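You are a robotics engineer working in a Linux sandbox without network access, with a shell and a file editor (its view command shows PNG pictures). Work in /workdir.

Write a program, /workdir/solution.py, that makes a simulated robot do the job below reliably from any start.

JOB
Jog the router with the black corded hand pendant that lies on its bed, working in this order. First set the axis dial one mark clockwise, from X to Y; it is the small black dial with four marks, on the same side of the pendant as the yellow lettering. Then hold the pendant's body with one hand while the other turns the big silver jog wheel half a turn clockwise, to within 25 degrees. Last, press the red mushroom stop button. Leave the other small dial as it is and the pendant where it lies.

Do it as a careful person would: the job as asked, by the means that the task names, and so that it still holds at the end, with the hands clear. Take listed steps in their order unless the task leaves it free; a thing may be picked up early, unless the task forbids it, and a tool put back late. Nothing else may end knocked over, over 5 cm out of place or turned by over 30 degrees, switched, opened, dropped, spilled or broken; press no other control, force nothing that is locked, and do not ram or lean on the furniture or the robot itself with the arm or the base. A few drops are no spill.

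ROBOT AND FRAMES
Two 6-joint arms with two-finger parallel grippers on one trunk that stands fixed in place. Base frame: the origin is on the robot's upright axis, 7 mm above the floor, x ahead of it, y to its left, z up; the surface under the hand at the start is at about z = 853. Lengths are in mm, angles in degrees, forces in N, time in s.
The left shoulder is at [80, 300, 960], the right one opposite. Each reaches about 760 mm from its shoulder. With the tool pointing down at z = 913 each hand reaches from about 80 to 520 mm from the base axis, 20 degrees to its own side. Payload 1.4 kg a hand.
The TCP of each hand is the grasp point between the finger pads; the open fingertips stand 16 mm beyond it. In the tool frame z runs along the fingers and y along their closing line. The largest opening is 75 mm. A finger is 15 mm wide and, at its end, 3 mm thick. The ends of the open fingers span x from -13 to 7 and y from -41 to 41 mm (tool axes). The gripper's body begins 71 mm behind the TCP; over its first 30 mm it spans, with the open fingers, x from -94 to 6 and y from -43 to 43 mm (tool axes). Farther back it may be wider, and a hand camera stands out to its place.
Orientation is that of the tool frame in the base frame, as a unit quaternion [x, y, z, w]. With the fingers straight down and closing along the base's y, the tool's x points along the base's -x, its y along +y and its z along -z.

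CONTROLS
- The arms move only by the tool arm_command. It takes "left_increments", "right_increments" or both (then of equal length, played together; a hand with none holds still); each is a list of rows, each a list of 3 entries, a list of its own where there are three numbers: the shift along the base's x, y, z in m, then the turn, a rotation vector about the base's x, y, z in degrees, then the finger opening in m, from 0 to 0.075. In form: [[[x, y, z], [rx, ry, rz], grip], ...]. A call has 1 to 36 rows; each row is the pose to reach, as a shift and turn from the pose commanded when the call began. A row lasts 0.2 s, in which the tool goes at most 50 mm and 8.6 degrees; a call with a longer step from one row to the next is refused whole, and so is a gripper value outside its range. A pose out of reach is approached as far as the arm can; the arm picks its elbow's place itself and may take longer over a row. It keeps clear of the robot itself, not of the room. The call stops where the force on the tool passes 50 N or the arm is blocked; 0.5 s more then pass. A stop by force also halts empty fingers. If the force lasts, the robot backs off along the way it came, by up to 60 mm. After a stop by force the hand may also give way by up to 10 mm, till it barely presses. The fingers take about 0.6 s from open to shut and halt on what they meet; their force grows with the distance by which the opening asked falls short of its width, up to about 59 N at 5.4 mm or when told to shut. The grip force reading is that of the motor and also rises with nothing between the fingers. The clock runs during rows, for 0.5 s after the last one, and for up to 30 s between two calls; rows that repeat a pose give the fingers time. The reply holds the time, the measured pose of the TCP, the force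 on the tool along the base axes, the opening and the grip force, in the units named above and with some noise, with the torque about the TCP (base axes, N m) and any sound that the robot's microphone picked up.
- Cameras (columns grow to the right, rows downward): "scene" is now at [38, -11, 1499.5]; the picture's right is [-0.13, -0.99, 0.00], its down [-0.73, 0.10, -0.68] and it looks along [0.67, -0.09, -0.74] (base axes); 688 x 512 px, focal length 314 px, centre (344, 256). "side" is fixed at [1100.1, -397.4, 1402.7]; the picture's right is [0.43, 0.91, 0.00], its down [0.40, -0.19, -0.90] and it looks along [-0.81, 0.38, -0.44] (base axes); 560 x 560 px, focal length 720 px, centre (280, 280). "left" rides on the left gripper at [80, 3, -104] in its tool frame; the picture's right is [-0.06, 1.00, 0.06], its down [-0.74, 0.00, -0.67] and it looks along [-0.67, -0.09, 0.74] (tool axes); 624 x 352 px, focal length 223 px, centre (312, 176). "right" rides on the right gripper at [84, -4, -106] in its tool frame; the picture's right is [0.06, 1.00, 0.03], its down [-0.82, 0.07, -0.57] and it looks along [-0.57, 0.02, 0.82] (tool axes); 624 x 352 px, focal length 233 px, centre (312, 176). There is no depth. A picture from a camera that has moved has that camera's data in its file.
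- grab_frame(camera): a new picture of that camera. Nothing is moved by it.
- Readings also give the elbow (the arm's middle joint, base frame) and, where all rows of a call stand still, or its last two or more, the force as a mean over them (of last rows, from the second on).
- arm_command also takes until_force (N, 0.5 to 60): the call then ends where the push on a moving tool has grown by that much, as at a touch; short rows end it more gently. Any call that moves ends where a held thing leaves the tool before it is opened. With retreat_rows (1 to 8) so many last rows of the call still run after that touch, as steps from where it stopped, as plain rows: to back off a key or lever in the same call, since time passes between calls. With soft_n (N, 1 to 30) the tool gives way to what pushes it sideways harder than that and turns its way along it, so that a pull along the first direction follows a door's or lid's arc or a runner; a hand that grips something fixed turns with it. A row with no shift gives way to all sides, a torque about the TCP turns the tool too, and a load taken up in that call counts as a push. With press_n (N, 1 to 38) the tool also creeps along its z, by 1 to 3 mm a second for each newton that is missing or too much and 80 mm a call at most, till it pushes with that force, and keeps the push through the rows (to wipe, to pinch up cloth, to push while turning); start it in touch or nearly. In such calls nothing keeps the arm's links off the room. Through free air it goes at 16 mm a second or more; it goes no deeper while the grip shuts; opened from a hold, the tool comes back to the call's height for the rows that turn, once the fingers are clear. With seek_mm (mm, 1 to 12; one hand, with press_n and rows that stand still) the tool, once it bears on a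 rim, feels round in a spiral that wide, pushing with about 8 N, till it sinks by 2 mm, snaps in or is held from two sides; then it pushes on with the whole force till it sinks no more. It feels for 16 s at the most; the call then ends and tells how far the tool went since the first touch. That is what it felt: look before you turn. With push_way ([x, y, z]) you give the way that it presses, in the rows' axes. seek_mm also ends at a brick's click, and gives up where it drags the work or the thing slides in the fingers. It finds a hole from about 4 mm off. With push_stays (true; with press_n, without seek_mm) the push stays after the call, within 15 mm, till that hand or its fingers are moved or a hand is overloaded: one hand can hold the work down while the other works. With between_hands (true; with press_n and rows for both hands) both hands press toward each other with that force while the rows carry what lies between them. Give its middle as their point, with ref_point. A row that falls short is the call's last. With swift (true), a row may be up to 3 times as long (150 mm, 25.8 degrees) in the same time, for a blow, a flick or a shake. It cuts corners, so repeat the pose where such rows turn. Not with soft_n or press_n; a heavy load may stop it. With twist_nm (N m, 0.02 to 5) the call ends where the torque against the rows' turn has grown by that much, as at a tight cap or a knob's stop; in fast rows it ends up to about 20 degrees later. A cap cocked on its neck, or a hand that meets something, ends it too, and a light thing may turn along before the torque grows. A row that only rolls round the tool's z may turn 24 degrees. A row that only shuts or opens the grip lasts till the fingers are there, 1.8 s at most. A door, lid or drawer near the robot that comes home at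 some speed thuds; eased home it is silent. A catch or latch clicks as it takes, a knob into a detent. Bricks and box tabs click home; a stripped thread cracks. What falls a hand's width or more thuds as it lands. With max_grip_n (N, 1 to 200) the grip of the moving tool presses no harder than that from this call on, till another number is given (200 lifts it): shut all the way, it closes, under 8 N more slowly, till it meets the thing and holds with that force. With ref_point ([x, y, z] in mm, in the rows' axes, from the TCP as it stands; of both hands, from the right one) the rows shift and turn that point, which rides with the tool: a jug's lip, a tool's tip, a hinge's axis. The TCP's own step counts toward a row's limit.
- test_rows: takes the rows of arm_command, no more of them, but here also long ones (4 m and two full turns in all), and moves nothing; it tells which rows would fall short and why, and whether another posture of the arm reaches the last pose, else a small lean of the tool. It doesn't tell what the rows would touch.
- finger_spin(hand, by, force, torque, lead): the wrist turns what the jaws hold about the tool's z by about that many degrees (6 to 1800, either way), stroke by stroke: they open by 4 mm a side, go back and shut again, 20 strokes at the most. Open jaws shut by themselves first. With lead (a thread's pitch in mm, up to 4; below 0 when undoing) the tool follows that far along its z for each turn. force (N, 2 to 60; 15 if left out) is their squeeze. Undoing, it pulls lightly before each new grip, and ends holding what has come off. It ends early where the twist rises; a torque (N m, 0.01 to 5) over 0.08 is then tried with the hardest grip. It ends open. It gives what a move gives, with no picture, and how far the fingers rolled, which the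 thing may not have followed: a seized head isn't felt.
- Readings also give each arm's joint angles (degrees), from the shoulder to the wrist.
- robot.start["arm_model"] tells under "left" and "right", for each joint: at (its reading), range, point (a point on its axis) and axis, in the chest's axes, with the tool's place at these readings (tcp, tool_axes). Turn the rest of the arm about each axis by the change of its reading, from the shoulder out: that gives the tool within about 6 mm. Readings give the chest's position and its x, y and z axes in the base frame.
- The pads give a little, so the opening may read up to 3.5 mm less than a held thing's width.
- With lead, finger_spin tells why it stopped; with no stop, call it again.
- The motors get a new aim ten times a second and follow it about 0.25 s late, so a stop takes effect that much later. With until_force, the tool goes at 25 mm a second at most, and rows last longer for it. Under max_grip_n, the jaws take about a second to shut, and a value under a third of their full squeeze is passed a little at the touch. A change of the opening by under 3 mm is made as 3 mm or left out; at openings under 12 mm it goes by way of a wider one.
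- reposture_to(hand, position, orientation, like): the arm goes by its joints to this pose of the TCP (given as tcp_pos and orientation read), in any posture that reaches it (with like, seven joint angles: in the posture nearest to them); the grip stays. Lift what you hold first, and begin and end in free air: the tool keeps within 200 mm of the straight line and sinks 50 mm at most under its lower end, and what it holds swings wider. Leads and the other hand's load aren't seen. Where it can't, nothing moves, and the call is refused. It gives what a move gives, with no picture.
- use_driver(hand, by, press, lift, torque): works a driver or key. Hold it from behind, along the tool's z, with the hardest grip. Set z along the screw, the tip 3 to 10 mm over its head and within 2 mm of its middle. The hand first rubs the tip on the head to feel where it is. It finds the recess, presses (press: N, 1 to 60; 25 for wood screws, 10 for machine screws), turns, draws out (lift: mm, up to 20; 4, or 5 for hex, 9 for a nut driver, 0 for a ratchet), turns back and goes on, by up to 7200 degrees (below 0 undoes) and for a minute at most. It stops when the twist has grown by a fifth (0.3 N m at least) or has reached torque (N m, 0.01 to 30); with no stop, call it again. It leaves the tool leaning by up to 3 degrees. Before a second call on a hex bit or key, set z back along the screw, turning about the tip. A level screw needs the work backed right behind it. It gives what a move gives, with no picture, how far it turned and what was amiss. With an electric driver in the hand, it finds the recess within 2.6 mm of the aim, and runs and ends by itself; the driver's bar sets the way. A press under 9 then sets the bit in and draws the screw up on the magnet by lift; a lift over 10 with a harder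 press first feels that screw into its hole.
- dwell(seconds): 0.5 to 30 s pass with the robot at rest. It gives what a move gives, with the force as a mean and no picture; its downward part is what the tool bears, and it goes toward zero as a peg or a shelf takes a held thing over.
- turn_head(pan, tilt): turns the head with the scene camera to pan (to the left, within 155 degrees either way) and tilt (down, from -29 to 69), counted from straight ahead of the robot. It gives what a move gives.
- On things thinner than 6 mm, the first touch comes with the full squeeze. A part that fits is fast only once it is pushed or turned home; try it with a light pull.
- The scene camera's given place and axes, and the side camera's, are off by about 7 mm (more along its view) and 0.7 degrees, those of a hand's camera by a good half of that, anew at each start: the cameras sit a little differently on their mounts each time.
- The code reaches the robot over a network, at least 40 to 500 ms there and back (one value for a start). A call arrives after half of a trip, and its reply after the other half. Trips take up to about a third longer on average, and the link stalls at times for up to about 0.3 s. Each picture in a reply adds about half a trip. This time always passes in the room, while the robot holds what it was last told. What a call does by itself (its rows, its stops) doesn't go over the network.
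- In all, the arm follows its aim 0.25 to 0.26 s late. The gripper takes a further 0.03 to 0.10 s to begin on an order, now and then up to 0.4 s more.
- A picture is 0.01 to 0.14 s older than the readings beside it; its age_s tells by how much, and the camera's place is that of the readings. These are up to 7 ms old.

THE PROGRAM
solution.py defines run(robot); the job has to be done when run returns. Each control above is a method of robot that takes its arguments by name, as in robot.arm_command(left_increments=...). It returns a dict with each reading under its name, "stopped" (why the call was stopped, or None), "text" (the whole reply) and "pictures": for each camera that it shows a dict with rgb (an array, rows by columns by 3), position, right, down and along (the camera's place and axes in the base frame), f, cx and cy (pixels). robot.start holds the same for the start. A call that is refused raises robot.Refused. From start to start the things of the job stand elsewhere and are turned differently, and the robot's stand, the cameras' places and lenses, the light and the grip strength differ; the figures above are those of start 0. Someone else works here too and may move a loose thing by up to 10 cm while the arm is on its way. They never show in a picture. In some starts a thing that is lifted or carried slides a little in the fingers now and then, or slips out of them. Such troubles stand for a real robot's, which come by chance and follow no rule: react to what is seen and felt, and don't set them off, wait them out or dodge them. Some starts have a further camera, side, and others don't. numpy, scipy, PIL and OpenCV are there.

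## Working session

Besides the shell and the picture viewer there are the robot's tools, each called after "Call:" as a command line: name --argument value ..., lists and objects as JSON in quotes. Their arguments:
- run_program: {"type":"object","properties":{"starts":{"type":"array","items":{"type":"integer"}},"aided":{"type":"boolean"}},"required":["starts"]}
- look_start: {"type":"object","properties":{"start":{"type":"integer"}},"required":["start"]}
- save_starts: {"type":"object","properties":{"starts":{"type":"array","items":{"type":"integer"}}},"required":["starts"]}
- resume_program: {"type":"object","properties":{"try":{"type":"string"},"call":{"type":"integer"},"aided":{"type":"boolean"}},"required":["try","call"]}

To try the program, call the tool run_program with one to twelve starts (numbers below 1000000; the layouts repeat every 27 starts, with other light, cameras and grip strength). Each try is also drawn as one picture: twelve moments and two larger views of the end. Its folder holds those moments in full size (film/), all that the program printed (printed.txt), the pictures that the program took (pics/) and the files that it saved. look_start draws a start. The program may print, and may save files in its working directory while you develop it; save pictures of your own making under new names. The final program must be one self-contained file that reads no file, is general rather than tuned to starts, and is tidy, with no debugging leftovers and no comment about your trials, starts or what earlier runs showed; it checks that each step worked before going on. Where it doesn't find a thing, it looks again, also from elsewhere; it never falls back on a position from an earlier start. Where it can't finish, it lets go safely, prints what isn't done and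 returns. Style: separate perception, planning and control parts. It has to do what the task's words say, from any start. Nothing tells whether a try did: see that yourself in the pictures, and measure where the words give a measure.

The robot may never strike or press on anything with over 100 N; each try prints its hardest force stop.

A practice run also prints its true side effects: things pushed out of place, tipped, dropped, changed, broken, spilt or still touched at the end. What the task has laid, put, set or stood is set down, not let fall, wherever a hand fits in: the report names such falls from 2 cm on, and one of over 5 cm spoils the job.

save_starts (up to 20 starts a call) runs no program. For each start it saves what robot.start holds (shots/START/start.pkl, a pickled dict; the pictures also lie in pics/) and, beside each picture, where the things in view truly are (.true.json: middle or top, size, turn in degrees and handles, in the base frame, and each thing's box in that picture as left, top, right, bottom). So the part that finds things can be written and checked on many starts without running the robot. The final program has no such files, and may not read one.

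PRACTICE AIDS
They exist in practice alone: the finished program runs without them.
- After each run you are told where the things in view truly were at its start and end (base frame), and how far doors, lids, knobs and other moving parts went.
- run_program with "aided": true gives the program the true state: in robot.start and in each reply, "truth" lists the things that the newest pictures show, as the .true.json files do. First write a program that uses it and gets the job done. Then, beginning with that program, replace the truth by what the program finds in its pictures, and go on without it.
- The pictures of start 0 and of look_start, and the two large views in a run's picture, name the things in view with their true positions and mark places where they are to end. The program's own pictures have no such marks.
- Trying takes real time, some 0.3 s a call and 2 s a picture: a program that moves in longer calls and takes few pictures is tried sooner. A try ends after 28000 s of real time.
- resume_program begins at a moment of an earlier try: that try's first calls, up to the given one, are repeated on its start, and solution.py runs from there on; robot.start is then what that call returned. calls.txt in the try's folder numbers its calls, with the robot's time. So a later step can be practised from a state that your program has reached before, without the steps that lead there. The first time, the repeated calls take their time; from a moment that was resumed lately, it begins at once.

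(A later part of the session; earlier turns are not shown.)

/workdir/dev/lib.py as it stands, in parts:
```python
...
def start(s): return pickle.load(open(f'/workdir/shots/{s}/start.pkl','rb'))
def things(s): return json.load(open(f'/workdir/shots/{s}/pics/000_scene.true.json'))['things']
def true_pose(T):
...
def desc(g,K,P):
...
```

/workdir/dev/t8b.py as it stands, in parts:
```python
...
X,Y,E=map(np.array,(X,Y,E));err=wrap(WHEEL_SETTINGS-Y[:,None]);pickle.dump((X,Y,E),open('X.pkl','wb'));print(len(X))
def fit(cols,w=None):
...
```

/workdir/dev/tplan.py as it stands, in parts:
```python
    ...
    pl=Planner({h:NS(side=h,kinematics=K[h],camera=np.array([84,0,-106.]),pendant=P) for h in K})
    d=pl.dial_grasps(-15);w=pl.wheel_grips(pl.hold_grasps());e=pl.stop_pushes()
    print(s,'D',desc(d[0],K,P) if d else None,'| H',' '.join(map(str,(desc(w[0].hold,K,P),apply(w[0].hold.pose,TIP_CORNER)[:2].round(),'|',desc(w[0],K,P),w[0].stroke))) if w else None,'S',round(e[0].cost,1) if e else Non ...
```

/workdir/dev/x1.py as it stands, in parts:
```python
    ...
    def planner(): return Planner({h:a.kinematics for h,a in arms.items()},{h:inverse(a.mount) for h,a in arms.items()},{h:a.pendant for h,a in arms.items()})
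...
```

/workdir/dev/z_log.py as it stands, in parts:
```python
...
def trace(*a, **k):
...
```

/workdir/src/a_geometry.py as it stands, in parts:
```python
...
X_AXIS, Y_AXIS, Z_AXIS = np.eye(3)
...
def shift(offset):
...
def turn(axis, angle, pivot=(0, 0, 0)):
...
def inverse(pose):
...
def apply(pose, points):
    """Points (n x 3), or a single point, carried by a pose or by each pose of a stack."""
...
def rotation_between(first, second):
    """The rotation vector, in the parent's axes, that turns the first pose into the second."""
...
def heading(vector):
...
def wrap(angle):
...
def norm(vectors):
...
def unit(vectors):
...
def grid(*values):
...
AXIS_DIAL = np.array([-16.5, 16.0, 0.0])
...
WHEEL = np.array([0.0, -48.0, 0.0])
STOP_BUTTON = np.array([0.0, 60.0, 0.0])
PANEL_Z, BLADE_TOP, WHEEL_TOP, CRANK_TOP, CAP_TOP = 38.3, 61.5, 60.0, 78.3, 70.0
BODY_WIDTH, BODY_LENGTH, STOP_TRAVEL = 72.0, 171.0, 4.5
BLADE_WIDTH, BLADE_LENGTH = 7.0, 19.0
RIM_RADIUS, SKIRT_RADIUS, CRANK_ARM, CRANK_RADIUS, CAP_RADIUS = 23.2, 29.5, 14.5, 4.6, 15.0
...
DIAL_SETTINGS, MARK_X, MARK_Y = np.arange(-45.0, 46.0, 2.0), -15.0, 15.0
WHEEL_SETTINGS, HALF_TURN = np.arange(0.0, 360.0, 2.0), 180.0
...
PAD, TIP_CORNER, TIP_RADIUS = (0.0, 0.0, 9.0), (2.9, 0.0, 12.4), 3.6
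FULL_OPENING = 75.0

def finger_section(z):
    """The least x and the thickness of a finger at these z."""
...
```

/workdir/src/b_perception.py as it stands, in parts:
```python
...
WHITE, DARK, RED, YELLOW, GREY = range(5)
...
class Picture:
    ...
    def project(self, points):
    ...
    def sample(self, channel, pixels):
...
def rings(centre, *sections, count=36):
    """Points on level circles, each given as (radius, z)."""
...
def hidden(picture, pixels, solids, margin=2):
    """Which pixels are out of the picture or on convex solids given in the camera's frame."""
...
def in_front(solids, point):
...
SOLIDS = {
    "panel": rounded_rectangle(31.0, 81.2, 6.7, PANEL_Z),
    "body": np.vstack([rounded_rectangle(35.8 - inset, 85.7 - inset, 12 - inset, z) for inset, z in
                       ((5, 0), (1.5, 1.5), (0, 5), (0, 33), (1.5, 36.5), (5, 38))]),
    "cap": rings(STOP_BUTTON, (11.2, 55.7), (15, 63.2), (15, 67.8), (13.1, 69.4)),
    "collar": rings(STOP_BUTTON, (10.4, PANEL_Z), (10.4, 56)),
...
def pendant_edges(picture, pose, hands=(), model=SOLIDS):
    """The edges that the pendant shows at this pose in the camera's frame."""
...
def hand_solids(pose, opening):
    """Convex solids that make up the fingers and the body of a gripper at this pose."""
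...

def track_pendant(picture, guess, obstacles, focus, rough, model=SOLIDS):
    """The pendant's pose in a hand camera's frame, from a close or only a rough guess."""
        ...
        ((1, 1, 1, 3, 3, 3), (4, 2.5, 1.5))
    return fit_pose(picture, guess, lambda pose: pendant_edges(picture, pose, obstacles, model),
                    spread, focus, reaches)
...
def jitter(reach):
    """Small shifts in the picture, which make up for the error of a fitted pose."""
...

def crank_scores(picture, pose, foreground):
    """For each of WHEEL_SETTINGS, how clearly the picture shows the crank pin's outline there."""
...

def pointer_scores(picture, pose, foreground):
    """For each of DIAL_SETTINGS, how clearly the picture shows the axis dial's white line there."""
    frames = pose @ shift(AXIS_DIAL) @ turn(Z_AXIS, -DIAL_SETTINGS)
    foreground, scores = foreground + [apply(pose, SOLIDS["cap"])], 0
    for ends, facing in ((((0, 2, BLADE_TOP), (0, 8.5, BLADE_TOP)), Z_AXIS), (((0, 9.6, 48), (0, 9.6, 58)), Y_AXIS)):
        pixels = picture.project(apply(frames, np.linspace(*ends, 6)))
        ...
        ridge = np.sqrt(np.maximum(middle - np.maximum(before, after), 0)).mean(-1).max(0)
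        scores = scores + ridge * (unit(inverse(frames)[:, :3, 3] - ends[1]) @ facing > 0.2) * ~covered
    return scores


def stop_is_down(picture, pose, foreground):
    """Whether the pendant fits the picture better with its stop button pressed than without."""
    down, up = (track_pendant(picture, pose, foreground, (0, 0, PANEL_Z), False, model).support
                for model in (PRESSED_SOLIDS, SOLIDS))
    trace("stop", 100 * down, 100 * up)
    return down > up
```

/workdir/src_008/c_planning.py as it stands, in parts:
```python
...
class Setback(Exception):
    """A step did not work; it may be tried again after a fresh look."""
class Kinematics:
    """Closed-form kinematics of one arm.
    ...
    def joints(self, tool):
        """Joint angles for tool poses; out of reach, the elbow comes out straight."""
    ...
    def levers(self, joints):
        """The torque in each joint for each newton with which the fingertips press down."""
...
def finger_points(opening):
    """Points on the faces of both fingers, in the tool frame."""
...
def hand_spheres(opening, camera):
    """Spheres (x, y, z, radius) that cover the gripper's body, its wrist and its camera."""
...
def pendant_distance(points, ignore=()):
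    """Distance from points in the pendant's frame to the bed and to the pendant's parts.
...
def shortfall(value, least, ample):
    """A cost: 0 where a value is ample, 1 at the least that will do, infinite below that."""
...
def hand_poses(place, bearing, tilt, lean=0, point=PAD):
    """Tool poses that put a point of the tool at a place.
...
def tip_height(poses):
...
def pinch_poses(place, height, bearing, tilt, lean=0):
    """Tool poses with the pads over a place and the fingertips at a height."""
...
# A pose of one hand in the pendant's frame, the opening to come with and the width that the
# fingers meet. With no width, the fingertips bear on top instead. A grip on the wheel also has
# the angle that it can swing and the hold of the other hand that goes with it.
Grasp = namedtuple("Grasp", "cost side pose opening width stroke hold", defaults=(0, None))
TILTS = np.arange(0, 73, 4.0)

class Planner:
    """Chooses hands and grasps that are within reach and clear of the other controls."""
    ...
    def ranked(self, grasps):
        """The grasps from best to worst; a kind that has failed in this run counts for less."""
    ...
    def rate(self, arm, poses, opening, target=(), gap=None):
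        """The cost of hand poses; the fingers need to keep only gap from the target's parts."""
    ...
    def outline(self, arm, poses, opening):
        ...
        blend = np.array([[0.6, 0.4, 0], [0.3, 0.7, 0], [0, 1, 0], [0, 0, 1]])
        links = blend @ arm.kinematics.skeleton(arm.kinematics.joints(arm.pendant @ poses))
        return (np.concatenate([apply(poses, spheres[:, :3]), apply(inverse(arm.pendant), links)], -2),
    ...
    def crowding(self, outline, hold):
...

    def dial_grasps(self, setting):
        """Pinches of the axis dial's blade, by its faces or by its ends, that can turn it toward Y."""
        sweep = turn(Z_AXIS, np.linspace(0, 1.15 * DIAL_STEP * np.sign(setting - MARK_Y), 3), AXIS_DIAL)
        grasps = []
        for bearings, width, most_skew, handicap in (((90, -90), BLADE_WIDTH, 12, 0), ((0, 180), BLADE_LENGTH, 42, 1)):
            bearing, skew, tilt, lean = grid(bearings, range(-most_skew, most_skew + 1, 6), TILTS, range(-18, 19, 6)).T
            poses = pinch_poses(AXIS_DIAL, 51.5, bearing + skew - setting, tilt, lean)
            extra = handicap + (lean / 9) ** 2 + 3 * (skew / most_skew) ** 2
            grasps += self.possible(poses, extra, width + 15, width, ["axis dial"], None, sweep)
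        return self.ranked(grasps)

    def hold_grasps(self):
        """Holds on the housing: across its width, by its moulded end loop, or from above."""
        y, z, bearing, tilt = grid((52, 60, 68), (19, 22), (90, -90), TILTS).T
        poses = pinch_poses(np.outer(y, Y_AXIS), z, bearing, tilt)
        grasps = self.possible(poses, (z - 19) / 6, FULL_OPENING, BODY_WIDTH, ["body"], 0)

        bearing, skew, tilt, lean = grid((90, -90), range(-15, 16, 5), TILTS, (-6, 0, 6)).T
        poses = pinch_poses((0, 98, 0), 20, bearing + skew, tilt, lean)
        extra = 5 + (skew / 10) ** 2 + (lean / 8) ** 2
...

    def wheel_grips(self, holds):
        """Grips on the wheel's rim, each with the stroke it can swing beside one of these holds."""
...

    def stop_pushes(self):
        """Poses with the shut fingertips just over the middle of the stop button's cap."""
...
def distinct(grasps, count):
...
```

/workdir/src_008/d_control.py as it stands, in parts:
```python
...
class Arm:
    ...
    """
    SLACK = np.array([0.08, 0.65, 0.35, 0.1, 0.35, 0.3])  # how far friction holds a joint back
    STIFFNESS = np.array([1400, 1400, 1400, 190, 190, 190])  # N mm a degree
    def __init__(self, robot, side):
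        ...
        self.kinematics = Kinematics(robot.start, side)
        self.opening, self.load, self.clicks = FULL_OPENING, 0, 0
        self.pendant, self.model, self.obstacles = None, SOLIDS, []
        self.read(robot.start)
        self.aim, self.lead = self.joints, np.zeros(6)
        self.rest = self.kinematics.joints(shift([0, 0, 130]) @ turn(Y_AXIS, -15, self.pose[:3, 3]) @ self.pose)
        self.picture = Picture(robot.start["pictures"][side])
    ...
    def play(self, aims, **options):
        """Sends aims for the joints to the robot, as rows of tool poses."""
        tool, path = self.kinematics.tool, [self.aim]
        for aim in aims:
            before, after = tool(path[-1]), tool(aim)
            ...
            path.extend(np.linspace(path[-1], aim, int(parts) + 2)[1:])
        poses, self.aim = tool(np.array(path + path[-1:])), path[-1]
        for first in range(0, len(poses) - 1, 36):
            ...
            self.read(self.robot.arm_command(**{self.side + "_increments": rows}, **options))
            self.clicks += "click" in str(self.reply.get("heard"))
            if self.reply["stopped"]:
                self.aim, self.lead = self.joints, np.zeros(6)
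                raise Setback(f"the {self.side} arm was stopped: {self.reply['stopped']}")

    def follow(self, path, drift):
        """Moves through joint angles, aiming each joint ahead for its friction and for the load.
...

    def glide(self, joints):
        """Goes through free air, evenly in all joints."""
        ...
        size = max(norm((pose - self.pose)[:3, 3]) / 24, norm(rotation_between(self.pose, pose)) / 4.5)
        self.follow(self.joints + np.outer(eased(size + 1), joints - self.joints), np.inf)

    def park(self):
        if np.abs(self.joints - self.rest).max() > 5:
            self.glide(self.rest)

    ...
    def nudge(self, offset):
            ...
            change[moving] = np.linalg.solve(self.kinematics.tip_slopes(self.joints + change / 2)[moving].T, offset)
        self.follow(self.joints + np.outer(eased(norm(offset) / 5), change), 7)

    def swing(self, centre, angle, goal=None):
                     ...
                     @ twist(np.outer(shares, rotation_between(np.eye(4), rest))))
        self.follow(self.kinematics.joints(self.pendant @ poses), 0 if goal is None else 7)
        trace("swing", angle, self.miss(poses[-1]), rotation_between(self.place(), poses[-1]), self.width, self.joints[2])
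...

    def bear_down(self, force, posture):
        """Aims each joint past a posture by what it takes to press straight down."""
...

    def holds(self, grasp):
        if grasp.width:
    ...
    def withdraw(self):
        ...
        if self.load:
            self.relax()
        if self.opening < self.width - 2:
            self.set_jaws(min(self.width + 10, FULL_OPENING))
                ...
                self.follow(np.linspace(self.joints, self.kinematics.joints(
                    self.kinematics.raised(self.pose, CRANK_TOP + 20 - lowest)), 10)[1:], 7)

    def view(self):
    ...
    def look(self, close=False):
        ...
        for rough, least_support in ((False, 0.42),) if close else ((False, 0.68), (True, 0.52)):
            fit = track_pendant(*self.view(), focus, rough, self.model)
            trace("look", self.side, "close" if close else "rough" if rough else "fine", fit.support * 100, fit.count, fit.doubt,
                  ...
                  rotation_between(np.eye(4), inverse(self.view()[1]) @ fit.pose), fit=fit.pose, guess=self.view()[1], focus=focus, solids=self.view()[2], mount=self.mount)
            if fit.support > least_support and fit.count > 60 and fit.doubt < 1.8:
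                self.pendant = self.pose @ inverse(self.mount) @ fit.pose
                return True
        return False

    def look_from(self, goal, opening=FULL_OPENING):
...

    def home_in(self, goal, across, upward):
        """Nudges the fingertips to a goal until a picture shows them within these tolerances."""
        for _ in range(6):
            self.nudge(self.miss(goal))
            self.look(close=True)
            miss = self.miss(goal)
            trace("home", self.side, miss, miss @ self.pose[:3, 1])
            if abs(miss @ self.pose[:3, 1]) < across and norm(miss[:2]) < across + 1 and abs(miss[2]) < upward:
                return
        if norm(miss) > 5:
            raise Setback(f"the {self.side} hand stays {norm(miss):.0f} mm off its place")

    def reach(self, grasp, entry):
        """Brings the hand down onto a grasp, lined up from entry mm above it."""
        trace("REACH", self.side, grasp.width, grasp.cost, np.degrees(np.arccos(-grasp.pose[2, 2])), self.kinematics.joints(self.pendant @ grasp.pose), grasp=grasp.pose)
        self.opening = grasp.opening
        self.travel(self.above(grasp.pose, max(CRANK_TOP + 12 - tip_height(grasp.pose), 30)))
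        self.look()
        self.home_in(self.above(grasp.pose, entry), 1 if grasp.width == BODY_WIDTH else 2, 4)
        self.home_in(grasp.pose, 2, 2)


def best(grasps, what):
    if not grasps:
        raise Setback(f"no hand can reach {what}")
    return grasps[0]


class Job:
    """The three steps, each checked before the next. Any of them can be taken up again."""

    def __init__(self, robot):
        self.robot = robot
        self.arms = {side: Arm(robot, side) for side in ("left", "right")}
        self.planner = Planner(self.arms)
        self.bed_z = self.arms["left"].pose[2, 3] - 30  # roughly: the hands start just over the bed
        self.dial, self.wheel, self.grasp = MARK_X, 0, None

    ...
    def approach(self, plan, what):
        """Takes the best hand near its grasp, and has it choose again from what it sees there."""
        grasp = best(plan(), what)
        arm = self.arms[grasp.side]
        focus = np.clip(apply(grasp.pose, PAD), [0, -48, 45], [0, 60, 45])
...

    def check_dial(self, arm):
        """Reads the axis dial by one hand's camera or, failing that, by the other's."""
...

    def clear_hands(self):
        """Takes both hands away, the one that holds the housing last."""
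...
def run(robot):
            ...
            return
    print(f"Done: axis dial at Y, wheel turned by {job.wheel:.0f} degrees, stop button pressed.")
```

View /workdir/dev/m.png

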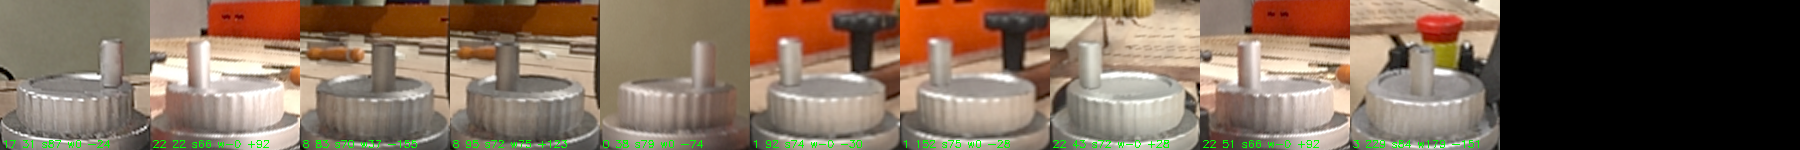

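```bash
cd /workdir; python3 - <<'E'
p='src/b_perception.py';s=open(p).read()
old=s[s.index("def crank_scores("):s.index("def pointer_scores(")]
new='''def crank_scores(picture, pose, hands):
    """For each of WHEEL_SETTINGS, how clearly the picture shows the crank pin there.

    The pin has a sharp outline, and its shade stays the same from its foot to its top.
    """
    eye = inverse(pose)[:3, 3]
    feet = crank_place(WHEEL_SETTINGS)
    frames = pose @ shift(feet) @ turn(Z_AXIS, heading(eye - feet))
    arc = rings(0, (CRANK_RADIUS, 0), count=18)[[-2, -1, 0, 1, 2]]
    strokes = [np.linspace((0, y, z), (0, y, z + 6), 5) for y in (-CRANK_RADIUS, CRANK_RADIUS) for z in (61, 70)]
    strokes += [np.sign(CRANK_TOP - eye[2]) * arc + (CRANK_TOP - 0.5) * Z_AXIS]
    strokes += [arc + z * Z_AXIS for z in (WHEEL_TOP, *np.linspace(61.5, 75, 7))]
    pixels = picture.project(apply(frames, np.vstack(strokes))).reshape(len(feet), len(strokes), -1, 2)
    foreground = in_front(hands + [apply(pose, SOLIDS["cap"])], apply(pose, WHEEL + CRANK_TOP * Z_AXIS))
    if hidden(picture, pixels.reshape(-1, 2), foreground, 0).mean() > 0.1:
        return np.zeros(len(feet))
    normals = unit(np.gradient(pixels[:, :6], axis=2)[..., ::-1] * [1, -1])
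    outline, shaft = np.split(pixels + jitter(0.6)[:, None, None, None], [6], 2)
    steps = [picture.sample(channel, outline + normals) - picture.sample(channel, outline - normals)
             for channel in (WHITE, GREY)]
    sharpness = np.minimum(np.hypot(steps[0].mean(-1), 1.5 * steps[1].mean(-1)), 40)
    unevenness = np.abs(np.diff(picture.sample(WHITE, shaft), axis=2))
    return (np.log1p(sharpness / 4).sum(-1) - np.log1p(unevenness / 2).mean((2, 3))).max(0)


'''
s=s.replace(old,new)
s=s.replace('''def pointer_scores(picture, pose, foreground):''','''def pointer_scores(picture, pose, hands):''')
s=s.replace('''    foreground, scores = foreground + [apply(pose, SOLIDS["cap"])], 0
''','''    foreground = in_front(hands + [apply(pose, SOLIDS["cap"])], apply(pose, AXIS_DIAL + BLADE_TOP * Z_AXIS))
    scores = 0
''')
s=s.replace('''* ~covered
    return scores
''','''* ~covered
    return scores / 2


def likeliest(settings, scores, expected, tolerance):
    """The setting that best agrees with the pictures' scores and, unless they are clear, with what is expected."""
    surprise = wrap(settings - expected)
    return expected + surprise[np.argmax(scores - np.minimum((surprise / tolerance) ** 2, 2))]
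''')
s=s.replace("def stop_is_down(picture, pose, foreground):","def stop_is_down(picture, pose, hands):").replace("track_pendant(picture, pose, foreground, (0","track_pendant(picture, pose, hands, (0")
s=s.replace("def track_pendant(picture, guess, obstacles,","def track_pendant(picture, guess, hands,").replace("pendant_edges(picture, pose, obstacles, model)","pendant_edges(picture, pose, hands, model)")
open(p,'w').write(s)

p='src/a_geometry.py';s=open(p).read()
s=s.replace('''def finger_section(z):''','''def crank_place(setting):
    return apply(turn(Z_AXIS, np.negative(setting), WHEEL), WHEEL + CRANK_ARM * Y_AXIS)


def finger_section(z):''')
open(p,'w').write(s)

p='src/c_planning.py';s=open(p).read()
old=s[s.index("    def dial_grasps("):s.index("    def hold_grasps(")]
new='''    def dial_grasps(self, setting):
        """Pinches of the axis dial's blade that can turn it to Y.

        Pinched by its faces, the blade lines up with a hand that is some way ahead of it. Pinched
        by its ends, it stays as it is.
        """
        way, grasps = np.sign(MARK_Y - setting), []
        kinds = [(BLADE_WIDTH, 90, ahead, ahead, (ahead / 10) ** 2) for ahead in (0, 6, 12)]
        kinds += [(BLADE_LENGTH, 0, ahead, 0, 1 + (ahead / 16) ** 2) for ahead in range(-25, 21, 5)]
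        for width, facing, ahead, gain, handicap in kinds:
            stroke = abs(MARK_Y - setting) - gain
            bearing, tilt, lean = grid((facing, facing + 180), TILTS, range(-18, 19, 6)).T
            poses = pinch_poses(AXIS_DIAL, 51.5, bearing - setting - way * ahead, tilt, lean)
            sweep = turn(Z_AXIS, np.linspace(0, -way * (stroke + 3), 3), AXIS_DIAL)
            found = self.possible(poses, handicap + (lean / 9) ** 2, width + 15 + gain / 4, width, ["axis dial"], None, sweep)
            grasps += [grasp._replace(stroke=way * stroke) for grasp in found if stroke > 0]
        return self.ranked(grasps)

'''
s=s.replace(old,new)
old=s[s.index("    def wheel_grips("):s.index("    def stop_pushes(")]
new='''    def strokes(self, poses, extra, opening, width, holds, angle):
        """The best strokes of the wheel beside each of these holds.

        The poses come in rounds of SWING_STEP degrees a pose; extra is the cost of starting at each.
        """
        grips = []
        for side, arm in self.arms.items():
            others = distinct([hold for hold in holds if hold.side != side], 8)
            if not others:
                continue
            alone = self.rate(arm, poses, opening, ["rim", "skirt" if width else "crank"])
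            good = np.isfinite(alone)
            outline = self.outline(arm, poses[good], opening)
            for hold in others:
                cost = alone.copy()
                cost[good] += self.crowding(outline, hold)
                cost = worst = cost.reshape(-1, 360 // SWING_STEP)
                for steps in range(1, 13):
                    worst = np.maximum(worst, np.roll(cost, -steps, 1))
                    total = worst.ravel() + extra + hold.cost + 0.4 * max(abs(angle) / (steps * SWING_STEP), 1)
                    if steps in (3, 4, 6, 9, 12) and np.isfinite(total.min()):
                        grips.append(Grasp(total.min(), side, poses[total.argmin()], opening, width,
                                           steps * SWING_STEP, hold))
        return grips

    def wheel_grips(self, holds, setting, angle):
        """Ways to turn the wheel by an angle while the other hand has one of these holds.

        The fingers pinch the rim or, where that is too far off, bear on the near side of the top.
        """
        bearings = -np.sign(angle) * np.arange(0, 360, SWING_STEP)
        tilts = np.r_[TILTS[:15], 60:75:2]
        short, tilt, bearing = grid((0, 3), tilts, bearings).T
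        poses = pinch_poses(WHEEL - apply(turn(Z_AXIS, bearing), X_AXIS) * short[:, None], 51.5, bearing, tilt)
        grips = self.strokes(poses, short / 2, 2 * RIM_RADIUS + 24, 2 * RIM_RADIUS, holds, angle)

        tilt, bearing = grid(tilts[10:], bearings).T
        for short, aside, opening in ((12, 0, 26), (15, 0, 20), (12, 6, 14), (12, -6, 14)):
            places = WHEEL + apply(turn(Z_AXIS, bearing), (-short, aside, WHEEL_TOP + TIP_RADIUS + 2))
            poses = hand_poses(places, bearing, tilt, 0, TIP_CORNER)
            room = norm((apply(poses, finger_points(opening)) - crank_place(setting))[..., :2]).min(-1) - CRANK_RADIUS
            grips += self.strokes(poses, 12 - opening / 6 + 4 * shortfall(room, 2.5, 8), opening, 0, holds, angle)
        return self.ranked(grips)

'''
s=s.replace(old,new)
s=s.replace("TILTS = np.arange(0, 73, 4.0)","TILTS, SWING_STEP = np.arange(0, 73, 4.0), 5")
s=s.replace('''A grip on the wheel also has
# the angle that it can swing and the hold of the other hand that goes with it.''','''A grasp that turns a control
# also has the angle of its stroke and the hold of the other hand, if any, that goes with it.''')
open(p,'w').write(s)
E
sed -i 's/pl.wheel_grips(pl.hold_grasps())/pl.wheel_grips(pl.hold_grasps(),0,180)/' dev/tplan.py; cd dev; python3 tplan.py 0 1 3 7 10 15 19 22 24 26; cat > t10.py <<'E'
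from lib import *
from types import SimpleNamespace as NS
st=start(0);K={h:Kinematics(st,h) for h in('left','right')}
for dx in (0,10):
    P=shift([dx,0,0])@true_pose(things(24));pl=Planner({h:NS(side=h,kinematics=K[h],camera=np.array([84,0,-106.]),pendant=P) for h in K});w=pl.wheel_grips(pl.hold_grasps(),0,180)
    for s in (0,15,30,60,120,165):
        g=pl.wheel_grips([w[0].hold],s,180-s)[0];print(dx,s,desc(g,K,P),g.opening,g.stroke)
E
python3 t10.py
```

```text
1 D l w19 c3.8 t60 b0 l-6 e40 | H l w72 c1.4 t52 b-90 l0 e42 [ 0. 67.] | r w46 c11.4 t66 b10 l0 e25 20 S 3.7 0.6
3 D r w7 c16.5 t43 b105 l18 e37 | H r w0 c21.1 t52 b160 l0 e48 [27. 40.] | l w46 c23.8 t62 b90 l0 e59 45 S 4.5 0.6
7 D r w19 c5.7 t48 b-155 l-6 e45 | H r w9 c6.7 t45 b-180 l10 e52 [  0. 106.] | l w46 c8.5 t52 b165 l0 e49 60 S 3.8 0.8
10 D r w7 c0.1 t20 b105 l0 e58 | H r w9 c11.2 t52 b170 l0 e30 [ -0. 106.] | l w46 c12.8 t44 b65 l0 e53 60 S 2.0 1.6
15 D r w7 c1.8 t40 b-81 l0 e40 | H r w72 c0.5 t44 b-90 l0 e77 [ 0. 60.] | l w46 c4.5 t52 b-165 l0 e64 45 S 2.4 1.3
19 D r w7 c2.1 t44 b-75 l6 e56 | H l w9 c7.8 t55 b-180 l20 e76 [ -0. 106.] | r w46 c11.7 t62 b-25 l0 e43 30 S 2.8 0.9
22 D r w19 c2.8 t64 b25 l0 e49 | H l w9 c7.7 t51 b0 l-20 e46 [  0. 106.] | r w46 c11.3 t64 b25 l0 e44 30 S 5.2 0.4
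24 D r w19 c4.5 t64 b0 l-6 e37 | H l w72 c0.6 t48 b-90 l0 e52 [ 0. 67.] | r w0 c19.8 t70 b-15 l0 e28 20 S 4.1 0.4
26 D l w19 c6.2 t48 b-160 l-6 e42 | H r w72 c0.9 t48 b-90 l0 e43 [ 0. 67.] | l w46 c3.0 t56 b-160 l0 e65 60 S 3.7 1.0
0 0 r w0 c19.8 t70 b-15 l0 e28 14 20
0 15 r w0 c18.8 t70 b-10 l0 e26 20 20
0 30 r w0 c18.0 t72 b-10 l0 e29 26 20
0 60 r w0 c17.0 t70 b-15 l0 e30 26 15
0 120 r w0 c15.4 t70 b-15 l0 e30 26 15
0 165 r w0 c14.2 t70 b-15 l0 e30 26 15
10 0 r w0 c22.2 t72 b-15 l0 e24 14 20
10 15 r w0 c21.6 t70 b-15 l0 e24 20 15
10 30 r w0 c20.2 t70 b-15 l0 e24 20 15
10 60 r w0 c19.1 t72 b-15 l0 e27 26 15
10 120 r w0 c17.5 t72 b-15 l0 e27 26 15
10 165 r w0 c16.3 t72 b-15 l0 e27 26 15
```

```bash
cd /workdir/dev; cat > t10.py <<'E'
from lib import *
from types import SimpleNamespace as NS
st=start(0);K={h:Kinematics(st,h) for h in('left','right')}
for s in (3,7,26):
  P=true_pose(things(s));pl=Planner({h:NS(side=h,kinematics=K[h],camera=np.array([84,0,-106.]),pendant=P) for h in K});seen=set()
  for g in pl.dial_grasps(-15):
    k=(g.side,g.width,round(heading(g.pose[:3,1])))
    if k not in seen and len(seen)<5: seen.add(k);print(s,desc(g,K,P),g.stroke,K[g.side].joints(P@g.pose)[2:],K[g.side].joints(P@turn(Z_AXIS,-g.stroke,AXIS_DIAL)@g.pose)[2:],pendant_distance(apply(g.pose,finger_points(g.opening)),['axis dial']).min().round(1))
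P=true_pose(things(3))
for t in (52,54,56,58,60):
  for h in (51.5,54):
    o=[]
    for b in (93,72):
        p=pinch_poses(AXIS_DIAL,h,b,t);sp=hand_spheres(22,np.array([84,0,-106.]));o+=[K['left'].joints(P@p)[2],pendant_distance(apply(p,finger_points(22)),['axis dial']).min(),(pendant_distance(apply(p,sp[:,:3]))-sp[:,3]).min()]
    print(t,h,np.array(o))
E
python3 t10.py
```

```text
3 r w7 c16.5 t43 b105 l18 e37 30.0 [37.4 46.9  4.2 31.3] [21.  63.1 26.8 59.4] 5.5
3 r w7 c17.2 t43 b99 l18 e37 24.0 [37.2 47.7  9.  36.5] [21.  63.1 26.8 59.4] 6.4
3 r w7 c18.5 t43 b93 l18 e36 18.0 [35.8 49.5 13.7 41.9] [21.  63.1 26.8 59.4] 6.7
7 r w19 c5.7 t48 b-155 l-6 e45 30.0 [ 44.7  37.9 -10.  -17.1] [39.5 41.8 16.3  7.1] 3.2
7 r w19 c5.9 t48 b-160 l-6 e46 30.0 [ 45.6  36.9  -5.6 -13.1] [35.6 45.1 20.5 11.4] 2.7
7 r w19 c6.4 t48 b-150 l-6 e43 30.0 [ 42.9  39.7 -14.4 -21.3] [42.3 39.4 12.1  2.9] 4.0
7 r w19 c7.4 t48 b-145 l-6 e40 30.0 [ 40.4  42.2 -18.6 -25.5] [44.2 37.8  7.7 -1.1] 3.2
7 r w19 c9.4 t48 b-180 l6 e46 30.0 [45.9 36.5  1.6  9.5] [31.2 50.6 27.1 35.2] 3.7
26 l w19 c6.2 t48 b-160 l-6 e42 30.0 [ 41.8  43.  -17.1 -24. ] [44.  40.1  9.3  0.4] 2.7
26 l w19 c6.3 t48 b-175 l0 e44 30.0 [43.7 40.7 -9.2 -8.4] [39.5 44.5 17.1 16. ] 2.7
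26 l w19 c6.3 t48 b-180 l6 e44 30.0 [ 43.7  40.4 -10.1  -1.1] [42.2 42.6 16.4 23.3] 3.7
26 l w19 c6.4 t49 b-155 l-12 e46 30.0 [ 45.9  39.8 -16.8 -31.1] [45.8 38.2 10.2 -7. ] 3.7
26 l w19 c6.8 t48 b-165 l-6 e44 30.0 [ 44.   40.8 -12.8 -19.8] [41.8 42.  13.7  4.5] 2.8
52 51.5 [ 0.   7.  12.2  0.   3.5 12.2]
52 54 [ 0.   9.3 14.7  0.   4.7 14.7]
54 51.5 [ 0.   5.2 10.4  0.   2.8 10.4]
54 54 [ 0.   7.6 12.9  0.   3.4 12.9]
56 51.5 [0.  3.5 8.5 0.  2.3 8.5]
56 54 [ 0.   5.8 11.   0.   2.4 11. ]
58 51.5 [0.  1.7 6.7 0.  1.5 6.7]
58 54 [0.  4.1 9.2 0.  1.8 9.2]
60 51.5 [11.   0.1  4.7 17.7 -0.1  4.7]
60 54 [ 9.6  2.4  7.2 16.9  1.3  7.2]
```

```bash
cd /workdir; python3 - <<'E'
p='src/c_planning.py';s=open(p).read()
s=s.replace("for ahead in range(-25, 21, 5)]","for ahead in range(-25, 31, 5)]").replace("1 + (ahead / 16) ** 2)","1 + (ahead / 16) ** 2 + max(ahead - 20, 0) / 2)")
s=s.replace('''            bearing, tilt, lean = grid((facing, facing + 180), TILTS, range(-18, 19, 6)).T
            poses = pinch_poses(AXIS_DIAL, 51.5, bearing - setting - way * ahead, tilt, lean)
''','''            bearing, tilt, lean = grid((facing, facing + 180), TILTS, range(-24, 25, 6)).T
            drop = (width / 2 + 1) * np.abs(np.sin(np.radians(lean)))
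            poses = pinch_poses(AXIS_DIAL, 51.5 + drop, bearing - setting - way * ahead, tilt, lean)
''')
s=s.replace("found = self.possible(poses, handicap + (lean / 9) ** 2, width","found = self.possible(poses, handicap + drop ** 2, width")
open(p,'w').write(s)

p='src/d_control.py';s=open(p).read()
def swap(a,b,new):
    global s
    s=s[:s.index(a)]+new+s[s.index(b):]
s=s.replace('''        self.pendant, self.model, self.obstacles = None, SOLIDS, []
''','''        self.pendant, self.obstacles, self.sighted = None, [], False
''').replace("focus, rough, self.model)","focus, rough)").replace("0.08, 0.65, 0.35","0.08, 0.68, 0.35")
s=s.replace('''            self.clicks += "click" in str(self.reply.get("heard"))
            if self.reply["stopped"]:
                self.aim, self.lead = self.joints, np.zeros(6)
''','''            self.clicks += "click" in str(self.reply.get("heard"))
            self.sighted = False
            if self.reply["stopped"]:
                self.load, self.lead = 0, np.zeros(6)
''')
s=s.replace('''        self.aim, self.lead = self.joints, np.zeros(6)
        self.rest''','''        self.rest''').replace("self.opening, self.load, self.clicks = FULL_OPENING, 0, 0","self.opening, self.load, self.lead, self.clicks = FULL_OPENING, 0, np.zeros(6), 0")
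s=s.replace('''        """Sends aims for the joints to the robot, as rows of tool poses."""
        tool, path = self.kinematics.tool, [self.aim]
        for aim in aims:''','''        """Sends the joints' aims, of which the first is the present one, as rows of tool moves."""
        tool, path = self.kinematics.tool, [aims[0]]
        for aim in aims[1:]:''').replace("poses, self.aim = tool(np.array(path + path[-1:])), path[-1]","poses = tool(np.array(path + path[-1:]))")
swap("    def follow(","    def glide(",'''    def aim(self, joints):
        """Where to aim the joints, past their friction and the load, to have them at these angles."""
        return joints + self.lead + self.load * self.kinematics.levers(joints) / self.STIFFNESS

    def follow(self, path):
        aims = [self.aim(self.joints)]
        for joints, step in zip(path, np.diff([self.joints, *path], axis=0)):
            self.lead = np.clip(self.lead + 12 * step, -self.SLACK, self.SLACK)
            aims.append(self.aim(joints))
        self.play(aims)

''')
s=s.replace("joints - self.joints), np.inf)","joints - self.joints))").replace("/ 5), change), 7)","/ 5), change))").replace("@ poses), 0 if goal is None else 7)","@ poses))").replace("lowest)), 10)[1:], 7)","lowest)), 10)[1:])")
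swap("    def bear_down(","    def holds(",'''    def bear_down(self, force):
        """Has the soft joints press the fingertips straight down with this force."""
        before = self.aim(self.joints)
        self.load = force
        self.lead = np.clip(force * self.kinematics.levers(self.joints) / 200, -1, 1) * self.SLACK
        self.play(np.linspace(before, self.aim(self.joints), 5))

    def set_jaws(self, opening, force=200):
        self.opening = opening
        self.play([self.joints] * (4 if opening else 6), max_grip_n=force)

''')
s=s.replace("            self.relax()\n","            self.bear_down(0)\n")
s=s.replace('''            if fit.support > least_support and fit.count > 60 and fit.doubt < 1.8:
                self.pendant = self.pose @ inverse(self.mount) @ fit.pose
                return True
        return False
''','''            if fit.support > least_support and fit.count > 45 and fit.doubt < 1.8:
                self.pendant, self.sighted = self.pose @ inverse(self.mount) @ fit.pose, True
                break
        return self.sighted
''')
swap("    def home_in(","def best(",'''    def home_in(self, goal, across, upward):
        """Nudges the fingertips to a goal until a picture shows them within these tolerances.

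        Tells whether they got there, and did not land on something on the way down.
        """
        unspent, unseen = np.zeros(3), 0
        for count in range(8):
            unseen = 0 if self.sighted or self.look(close=True) else unseen + 1
            if unseen == 3:
                raise Setback(f"the {self.side} camera has lost sight of the pendant")
            miss = self.miss(goal)
            trace("home", self.side, miss, miss @ self.pose[:3, 1], unspent)
            errors = np.abs([miss @ self.pose[:3, 1], norm(miss[:2]), miss[2]])
            if self.sighted and (errors < np.multiply([across, across + 1, upward], 1 + count // 5)).all():
                return True
            self.nudge(miss)
            unspent += self.miss(goal)
            if unspent[2] < -16:
                self.nudge(-unspent)
                break
        return False

    def reach(self, grasp, entry):
        """Brings the hand down onto a grasp, lined up from entry mm above it."""
        trace("REACH", self.side, grasp.width, grasp.cost, np.degrees(np.arccos(-grasp.pose[2, 2])), self.kinematics.joints(self.pendant @ grasp.pose), grasp=grasp.pose)
        self.opening = grasp.opening
        self.travel(self.above(grasp.pose, max(CRANK_TOP + 12 - tip_height(grasp.pose), entry + 10)))
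        self.look()
        for _ in range(3):
            lined_up = self.home_in(self.above(grasp.pose, entry), 0.8 if grasp.width == BODY_WIDTH else 2, 4)
            if lined_up and self.home_in(grasp.pose, 2, 2):
                return
        raise Setback(f"the {self.side} hand does not get to its place")


''')
s=s.replace("self.dial, self.wheel, self.grasp = MARK_X, 0, None","self.dial, self.wheel, self.wheel_goal, self.grasp = MARK_X, 0, None, None")
s=s.replace('''        grasp = best(plan(), what)
        arm = self.arms''','''        grasp = self.grasp = best(plan(), what)
        arm = self.arms''')
swap("    def check_dial(","    def clear_hands(",'''    def check_dial(self):
        """Reads the axis dial with both hands' cameras."""
        scores = 0
        for arm in sorted(self.arms.values(), key=Arm.parked):
            arm.look_from(self.planner.viewpoint(arm, AXIS_DIAL + BLADE_TOP * Z_AXIS, 150))
            scores = scores + pointer_scores(*arm.view())
            trace("DIAL", self.dial, DIAL_SETTINGS[scores.argmax()], scores.max(), likeliest(DIAL_SETTINGS, scores, self.dial, 6))
            arm.park()
        self.dial = likeliest(DIAL_SETTINGS, scores, self.dial, 6)

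    def turn_dial(self):
        arm, grasp = self.approach(lambda: self.planner.dial_grasps(self.dial), "the axis dial")
        arm.reach(grasp, 15)
        arm.grip(grasp, 45)
        start, lay, to_go = arm.place(), arm.pendant, grasp.stroke
        arm.bear_down(2)
        for most in (12, 22, 12, 12):
            arm.swing(AXIS_DIAL, np.clip(to_go / STROKE_YIELD, -most, most))
            arm.look(close=True) or arm.look()
            to_go = grasp.stroke + rotation_between(start, arm.place())[2]
            self.dial, dragged = MARK_Y - to_go, abs(rotation_between(lay, arm.pendant)[2])
            trace("dial", self.dial, dragged)
            if abs(to_go) < 2.5 or dragged > 14:
                break
            if dragged > 5:
                arm.bear_down(8)
        arm.withdraw()

    def set_dial(self):
        for count in range(4):
            self.check_dial()
            if abs(self.dial - MARK_Y) < 7:
                return
            if count < 3:
                self.turn_dial()
        raise Setback("the axis dial does not go to Y")

    def wheel_grips(self, holds):
        angle = HALF_TURN if self.wheel_goal is None else self.wheel_goal - self.wheel
        return self.planner.wheel_grips(holds, self.wheel, angle)

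    def take_hold(self):
        """Holds the housing so that the other hand has room at the wheel."""
        arm, hold = self.approach(lambda: [grip.hold for grip in self.wheel_grips(self.planner.hold_grasps())],
                                  "the housing while the other turns the wheel")
        arm.reach(hold, 22 if hold.width else 8)
        if hold.width:
            arm.grip(hold, 25)
        arm.bear_down(1 if hold.width else 5)
        arm.look(close=True)
        return hold._replace(pose=arm.place())

    def check_hold(self, arm, hold):
        self.arms[hold.side].read(arm.reply)
        if not self.arms[hold.side].holds(hold):
            self.grasp = hold
            raise Setback("the housing slipped from the hand that held it")

    def check_wheel(self, arm, hold):
        """Reads the wheel's crank pin from two sides."""
        readings = []
        for aside in (-20, 20, 0, -35, 35):
            arm.look_from(self.planner.viewpoint(arm, WHEEL + WHEEL_TOP * Z_AXIS, 150, aside=aside, hold=hold))
            scores = crank_scores(*arm.view())
            trace("WHEEL", self.wheel, WHEEL_SETTINGS[scores.argmax()], scores.max(), inverse(arm.view()[1])[:3, 3] - WHEEL)
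            if scores.any():
                readings.append(scores)
            if len(readings) == 2:
                self.wheel = likeliest(WHEEL_SETTINGS, sum(readings), self.wheel, 10)
                trace("WHEEL =", self.wheel, WHEEL_SETTINGS[sum(readings).argmax()])
                return

    def turn_by_rim(self, arm, grip):
        """Turns the wheel all the way, pinching its rim anew for each stroke."""
        arm.reach(grip, 15)
        for _ in range(16):
            arm.grip(grip, 15)
            self.check_hold(arm, grip.hold)
            angle = arm.swing(WHEEL, np.clip((self.wheel_goal - self.wheel) / STROKE_YIELD, -grip.stroke, grip.stroke))
            self.wheel += STROKE_YIELD * angle
            arm.set_jaws(grip.opening)
            if abs(self.wheel_goal - self.wheel) < 6:
                return
            raised = shift(3 * Z_AXIS) @ grip.pose
            if not arm.home_in(turn(Z_AXIS, -angle, WHEEL) @ raised, 5, 4):
                return
            arm.swing(WHEEL, -angle, raised)
            if not arm.home_in(grip.pose, 2, 2.5):
                return

    def turn_by_top(self, arm, grip):
        """Turns the wheel by one stroke, with the fingertips bearing on its top."""
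        arm.reach(grip, 20)
        arm.bear_down(7)
        self.check_hold(arm, grip.hold)
        trace("top", arm.look(close=True), arm.miss(grip.pose))
        angle = arm.swing(WHEEL, np.clip(self.wheel_goal - self.wheel, -grip.stroke, grip.stroke))
        trace("top", arm.look(close=True), arm.miss(turn(Z_AXIS, -angle, WHEEL) @ grip.pose))
        self.wheel += STROKE_YIELD * angle

    def turn_wheel(self):
        hold = self.take_hold()
        arm = self.arms["left" if hold.side == "right" else "right"]
        arm.obstacles = hand_solids(hold.pose, hold.width)
        for _ in range(18):
            self.check_wheel(arm, hold)
            if self.wheel_goal is None:
                self.wheel_goal = self.wheel + HALF_TURN
            if abs(self.wheel_goal - self.wheel) < 11:
                return
            arm, grip = self.approach(lambda: self.wheel_grips([hold]), "the wheel")
            (self.turn_by_rim if grip.width else self.turn_by_top)(arm, grip)
            arm.withdraw()
        raise Setback("the wheel does not follow the hand")

    def press_stop(self):
        arm, push = self.approach(self.planner.stop_pushes, "the stop button")
        arm.reach(push, 8)
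        clicks = arm.clicks
        for force in (3, 6, 10, 15, 21, 28, 36):
            arm.bear_down(force)
            trace("press", force, arm.miss(push.pose), arm.reply[arm.side + "_force"])
            if arm.clicks > clicks:
                break
        arm.withdraw()
        arm.look_from(self.planner.viewpoint(arm, STOP_BUTTON + PANEL_Z * Z_AXIS, 170))
        if not stop_is_down(*arm.view()):
            raise Setback("the stop button does not stay down")

''')
s=s.replace('''    def park(self):
        if np.abs(self.joints - self.rest).max() > 5:
''','''    def parked(self):
        return np.abs(self.joints - self.rest).max() < 5

    def park(self):
        if not self.parked():
''')
s=s.replace('''    print(f"Done: axis dial at Y, wheel turned by {job.wheel:.0f} degrees, stop button pressed.")''','''    turned = HALF_TURN + job.wheel - job.wheel_goal
    print(f"Done: axis dial at Y, wheel turned by {turned:.0f} degrees, stop button pressed.")''')
open(p,'w').write(s)
E
grep -n "self.aim\b[^(]" src/d_control.py; python3 dev/build.py dev; cd dev; python3 t10.py | head -15
```

```text
dev 1302 lines
3 r w7 c8.9 t42 b105 l24 e35 30.0 [34.8 49.1 -3.4 33.4] [33.3 54.1 19.8 60.4] 4.9
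3 r w7 c9.3 t42 b99 l24 e37 24.0 [36.9 48.   1.3 38.6] [33.3 54.1 19.8 60.4] 6.0
3 r w7 c10.5 t42 b93 l24 e38 18.0 [37.9 47.9  6.  43.8] [33.3 54.1 19.8 60.4] 6.0
3 r w19 c13.0 t48 b170 l0 e19 30.0 [ 19.2  59.9 -31.2 -33. ] [45.5 37.6 -6.8 -6.2] 8.5
3 r w19 c14.3 t48 b165 l0 e28 30.0 [ 28.4  52.8 -27.5 -28. ] [46.2 36.9 -2.4 -2.2] 7.6
7 r w19 c6.4 t48 b-155 l-6 e44 30.0 [ 44.5  38.2 -10.  -17.1] [39.2 42.1 16.3  7.1] 3.3
7 r w19 c6.5 t48 b-160 l-6 e45 30.0 [ 45.4  37.1  -5.6 -13.1] [35.3 45.4 20.5 11.4] 2.9
7 r w19 c7.0 t48 b-150 l-6 e43 30.0 [ 42.7  39.9 -14.4 -21.3] [42.1 39.6 12.1  2.9] 4.3
7 r w19 c8.0 t48 b-145 l-6 e40 30.0 [ 40.1  42.4 -18.6 -25.5] [44.  38.   7.7 -1.1] 3.4
7 r w19 c8.3 t52 b-180 l6 e54 30.0 [54.2 27.6  2.5  9.5] [40.2 41.9 29.9 34.1] 4.1
26 l w19 c6.3 t48 b-175 l0 e44 30.0 [43.7 40.7 -9.2 -8.4] [39.5 44.5 17.1 16. ] 2.7
26 l w19 c6.5 t48 b-180 l6 e43 30.0 [ 43.4  40.6 -10.1  -1.1] [42.  42.9 16.4 23.3] 3.7
26 l w19 c6.9 t48 b-160 l-6 e42 30.0 [ 41.5  43.3 -17.1 -24. ] [43.8 40.4  9.3  0.4] 2.9
26 l w19 c7.0 t52 b-155 l-6 e47 30.0 [ 47.   37.5 -23.7 -27.4] [54.  29.9  4.6 -4. ] 2.7
26 l w19 c7.3 t48 b-165 l-6 e44 30.0 [ 43.8  41.1 -12.8 -19.8] [41.5 42.3 13.7  4.5] 3.0
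```

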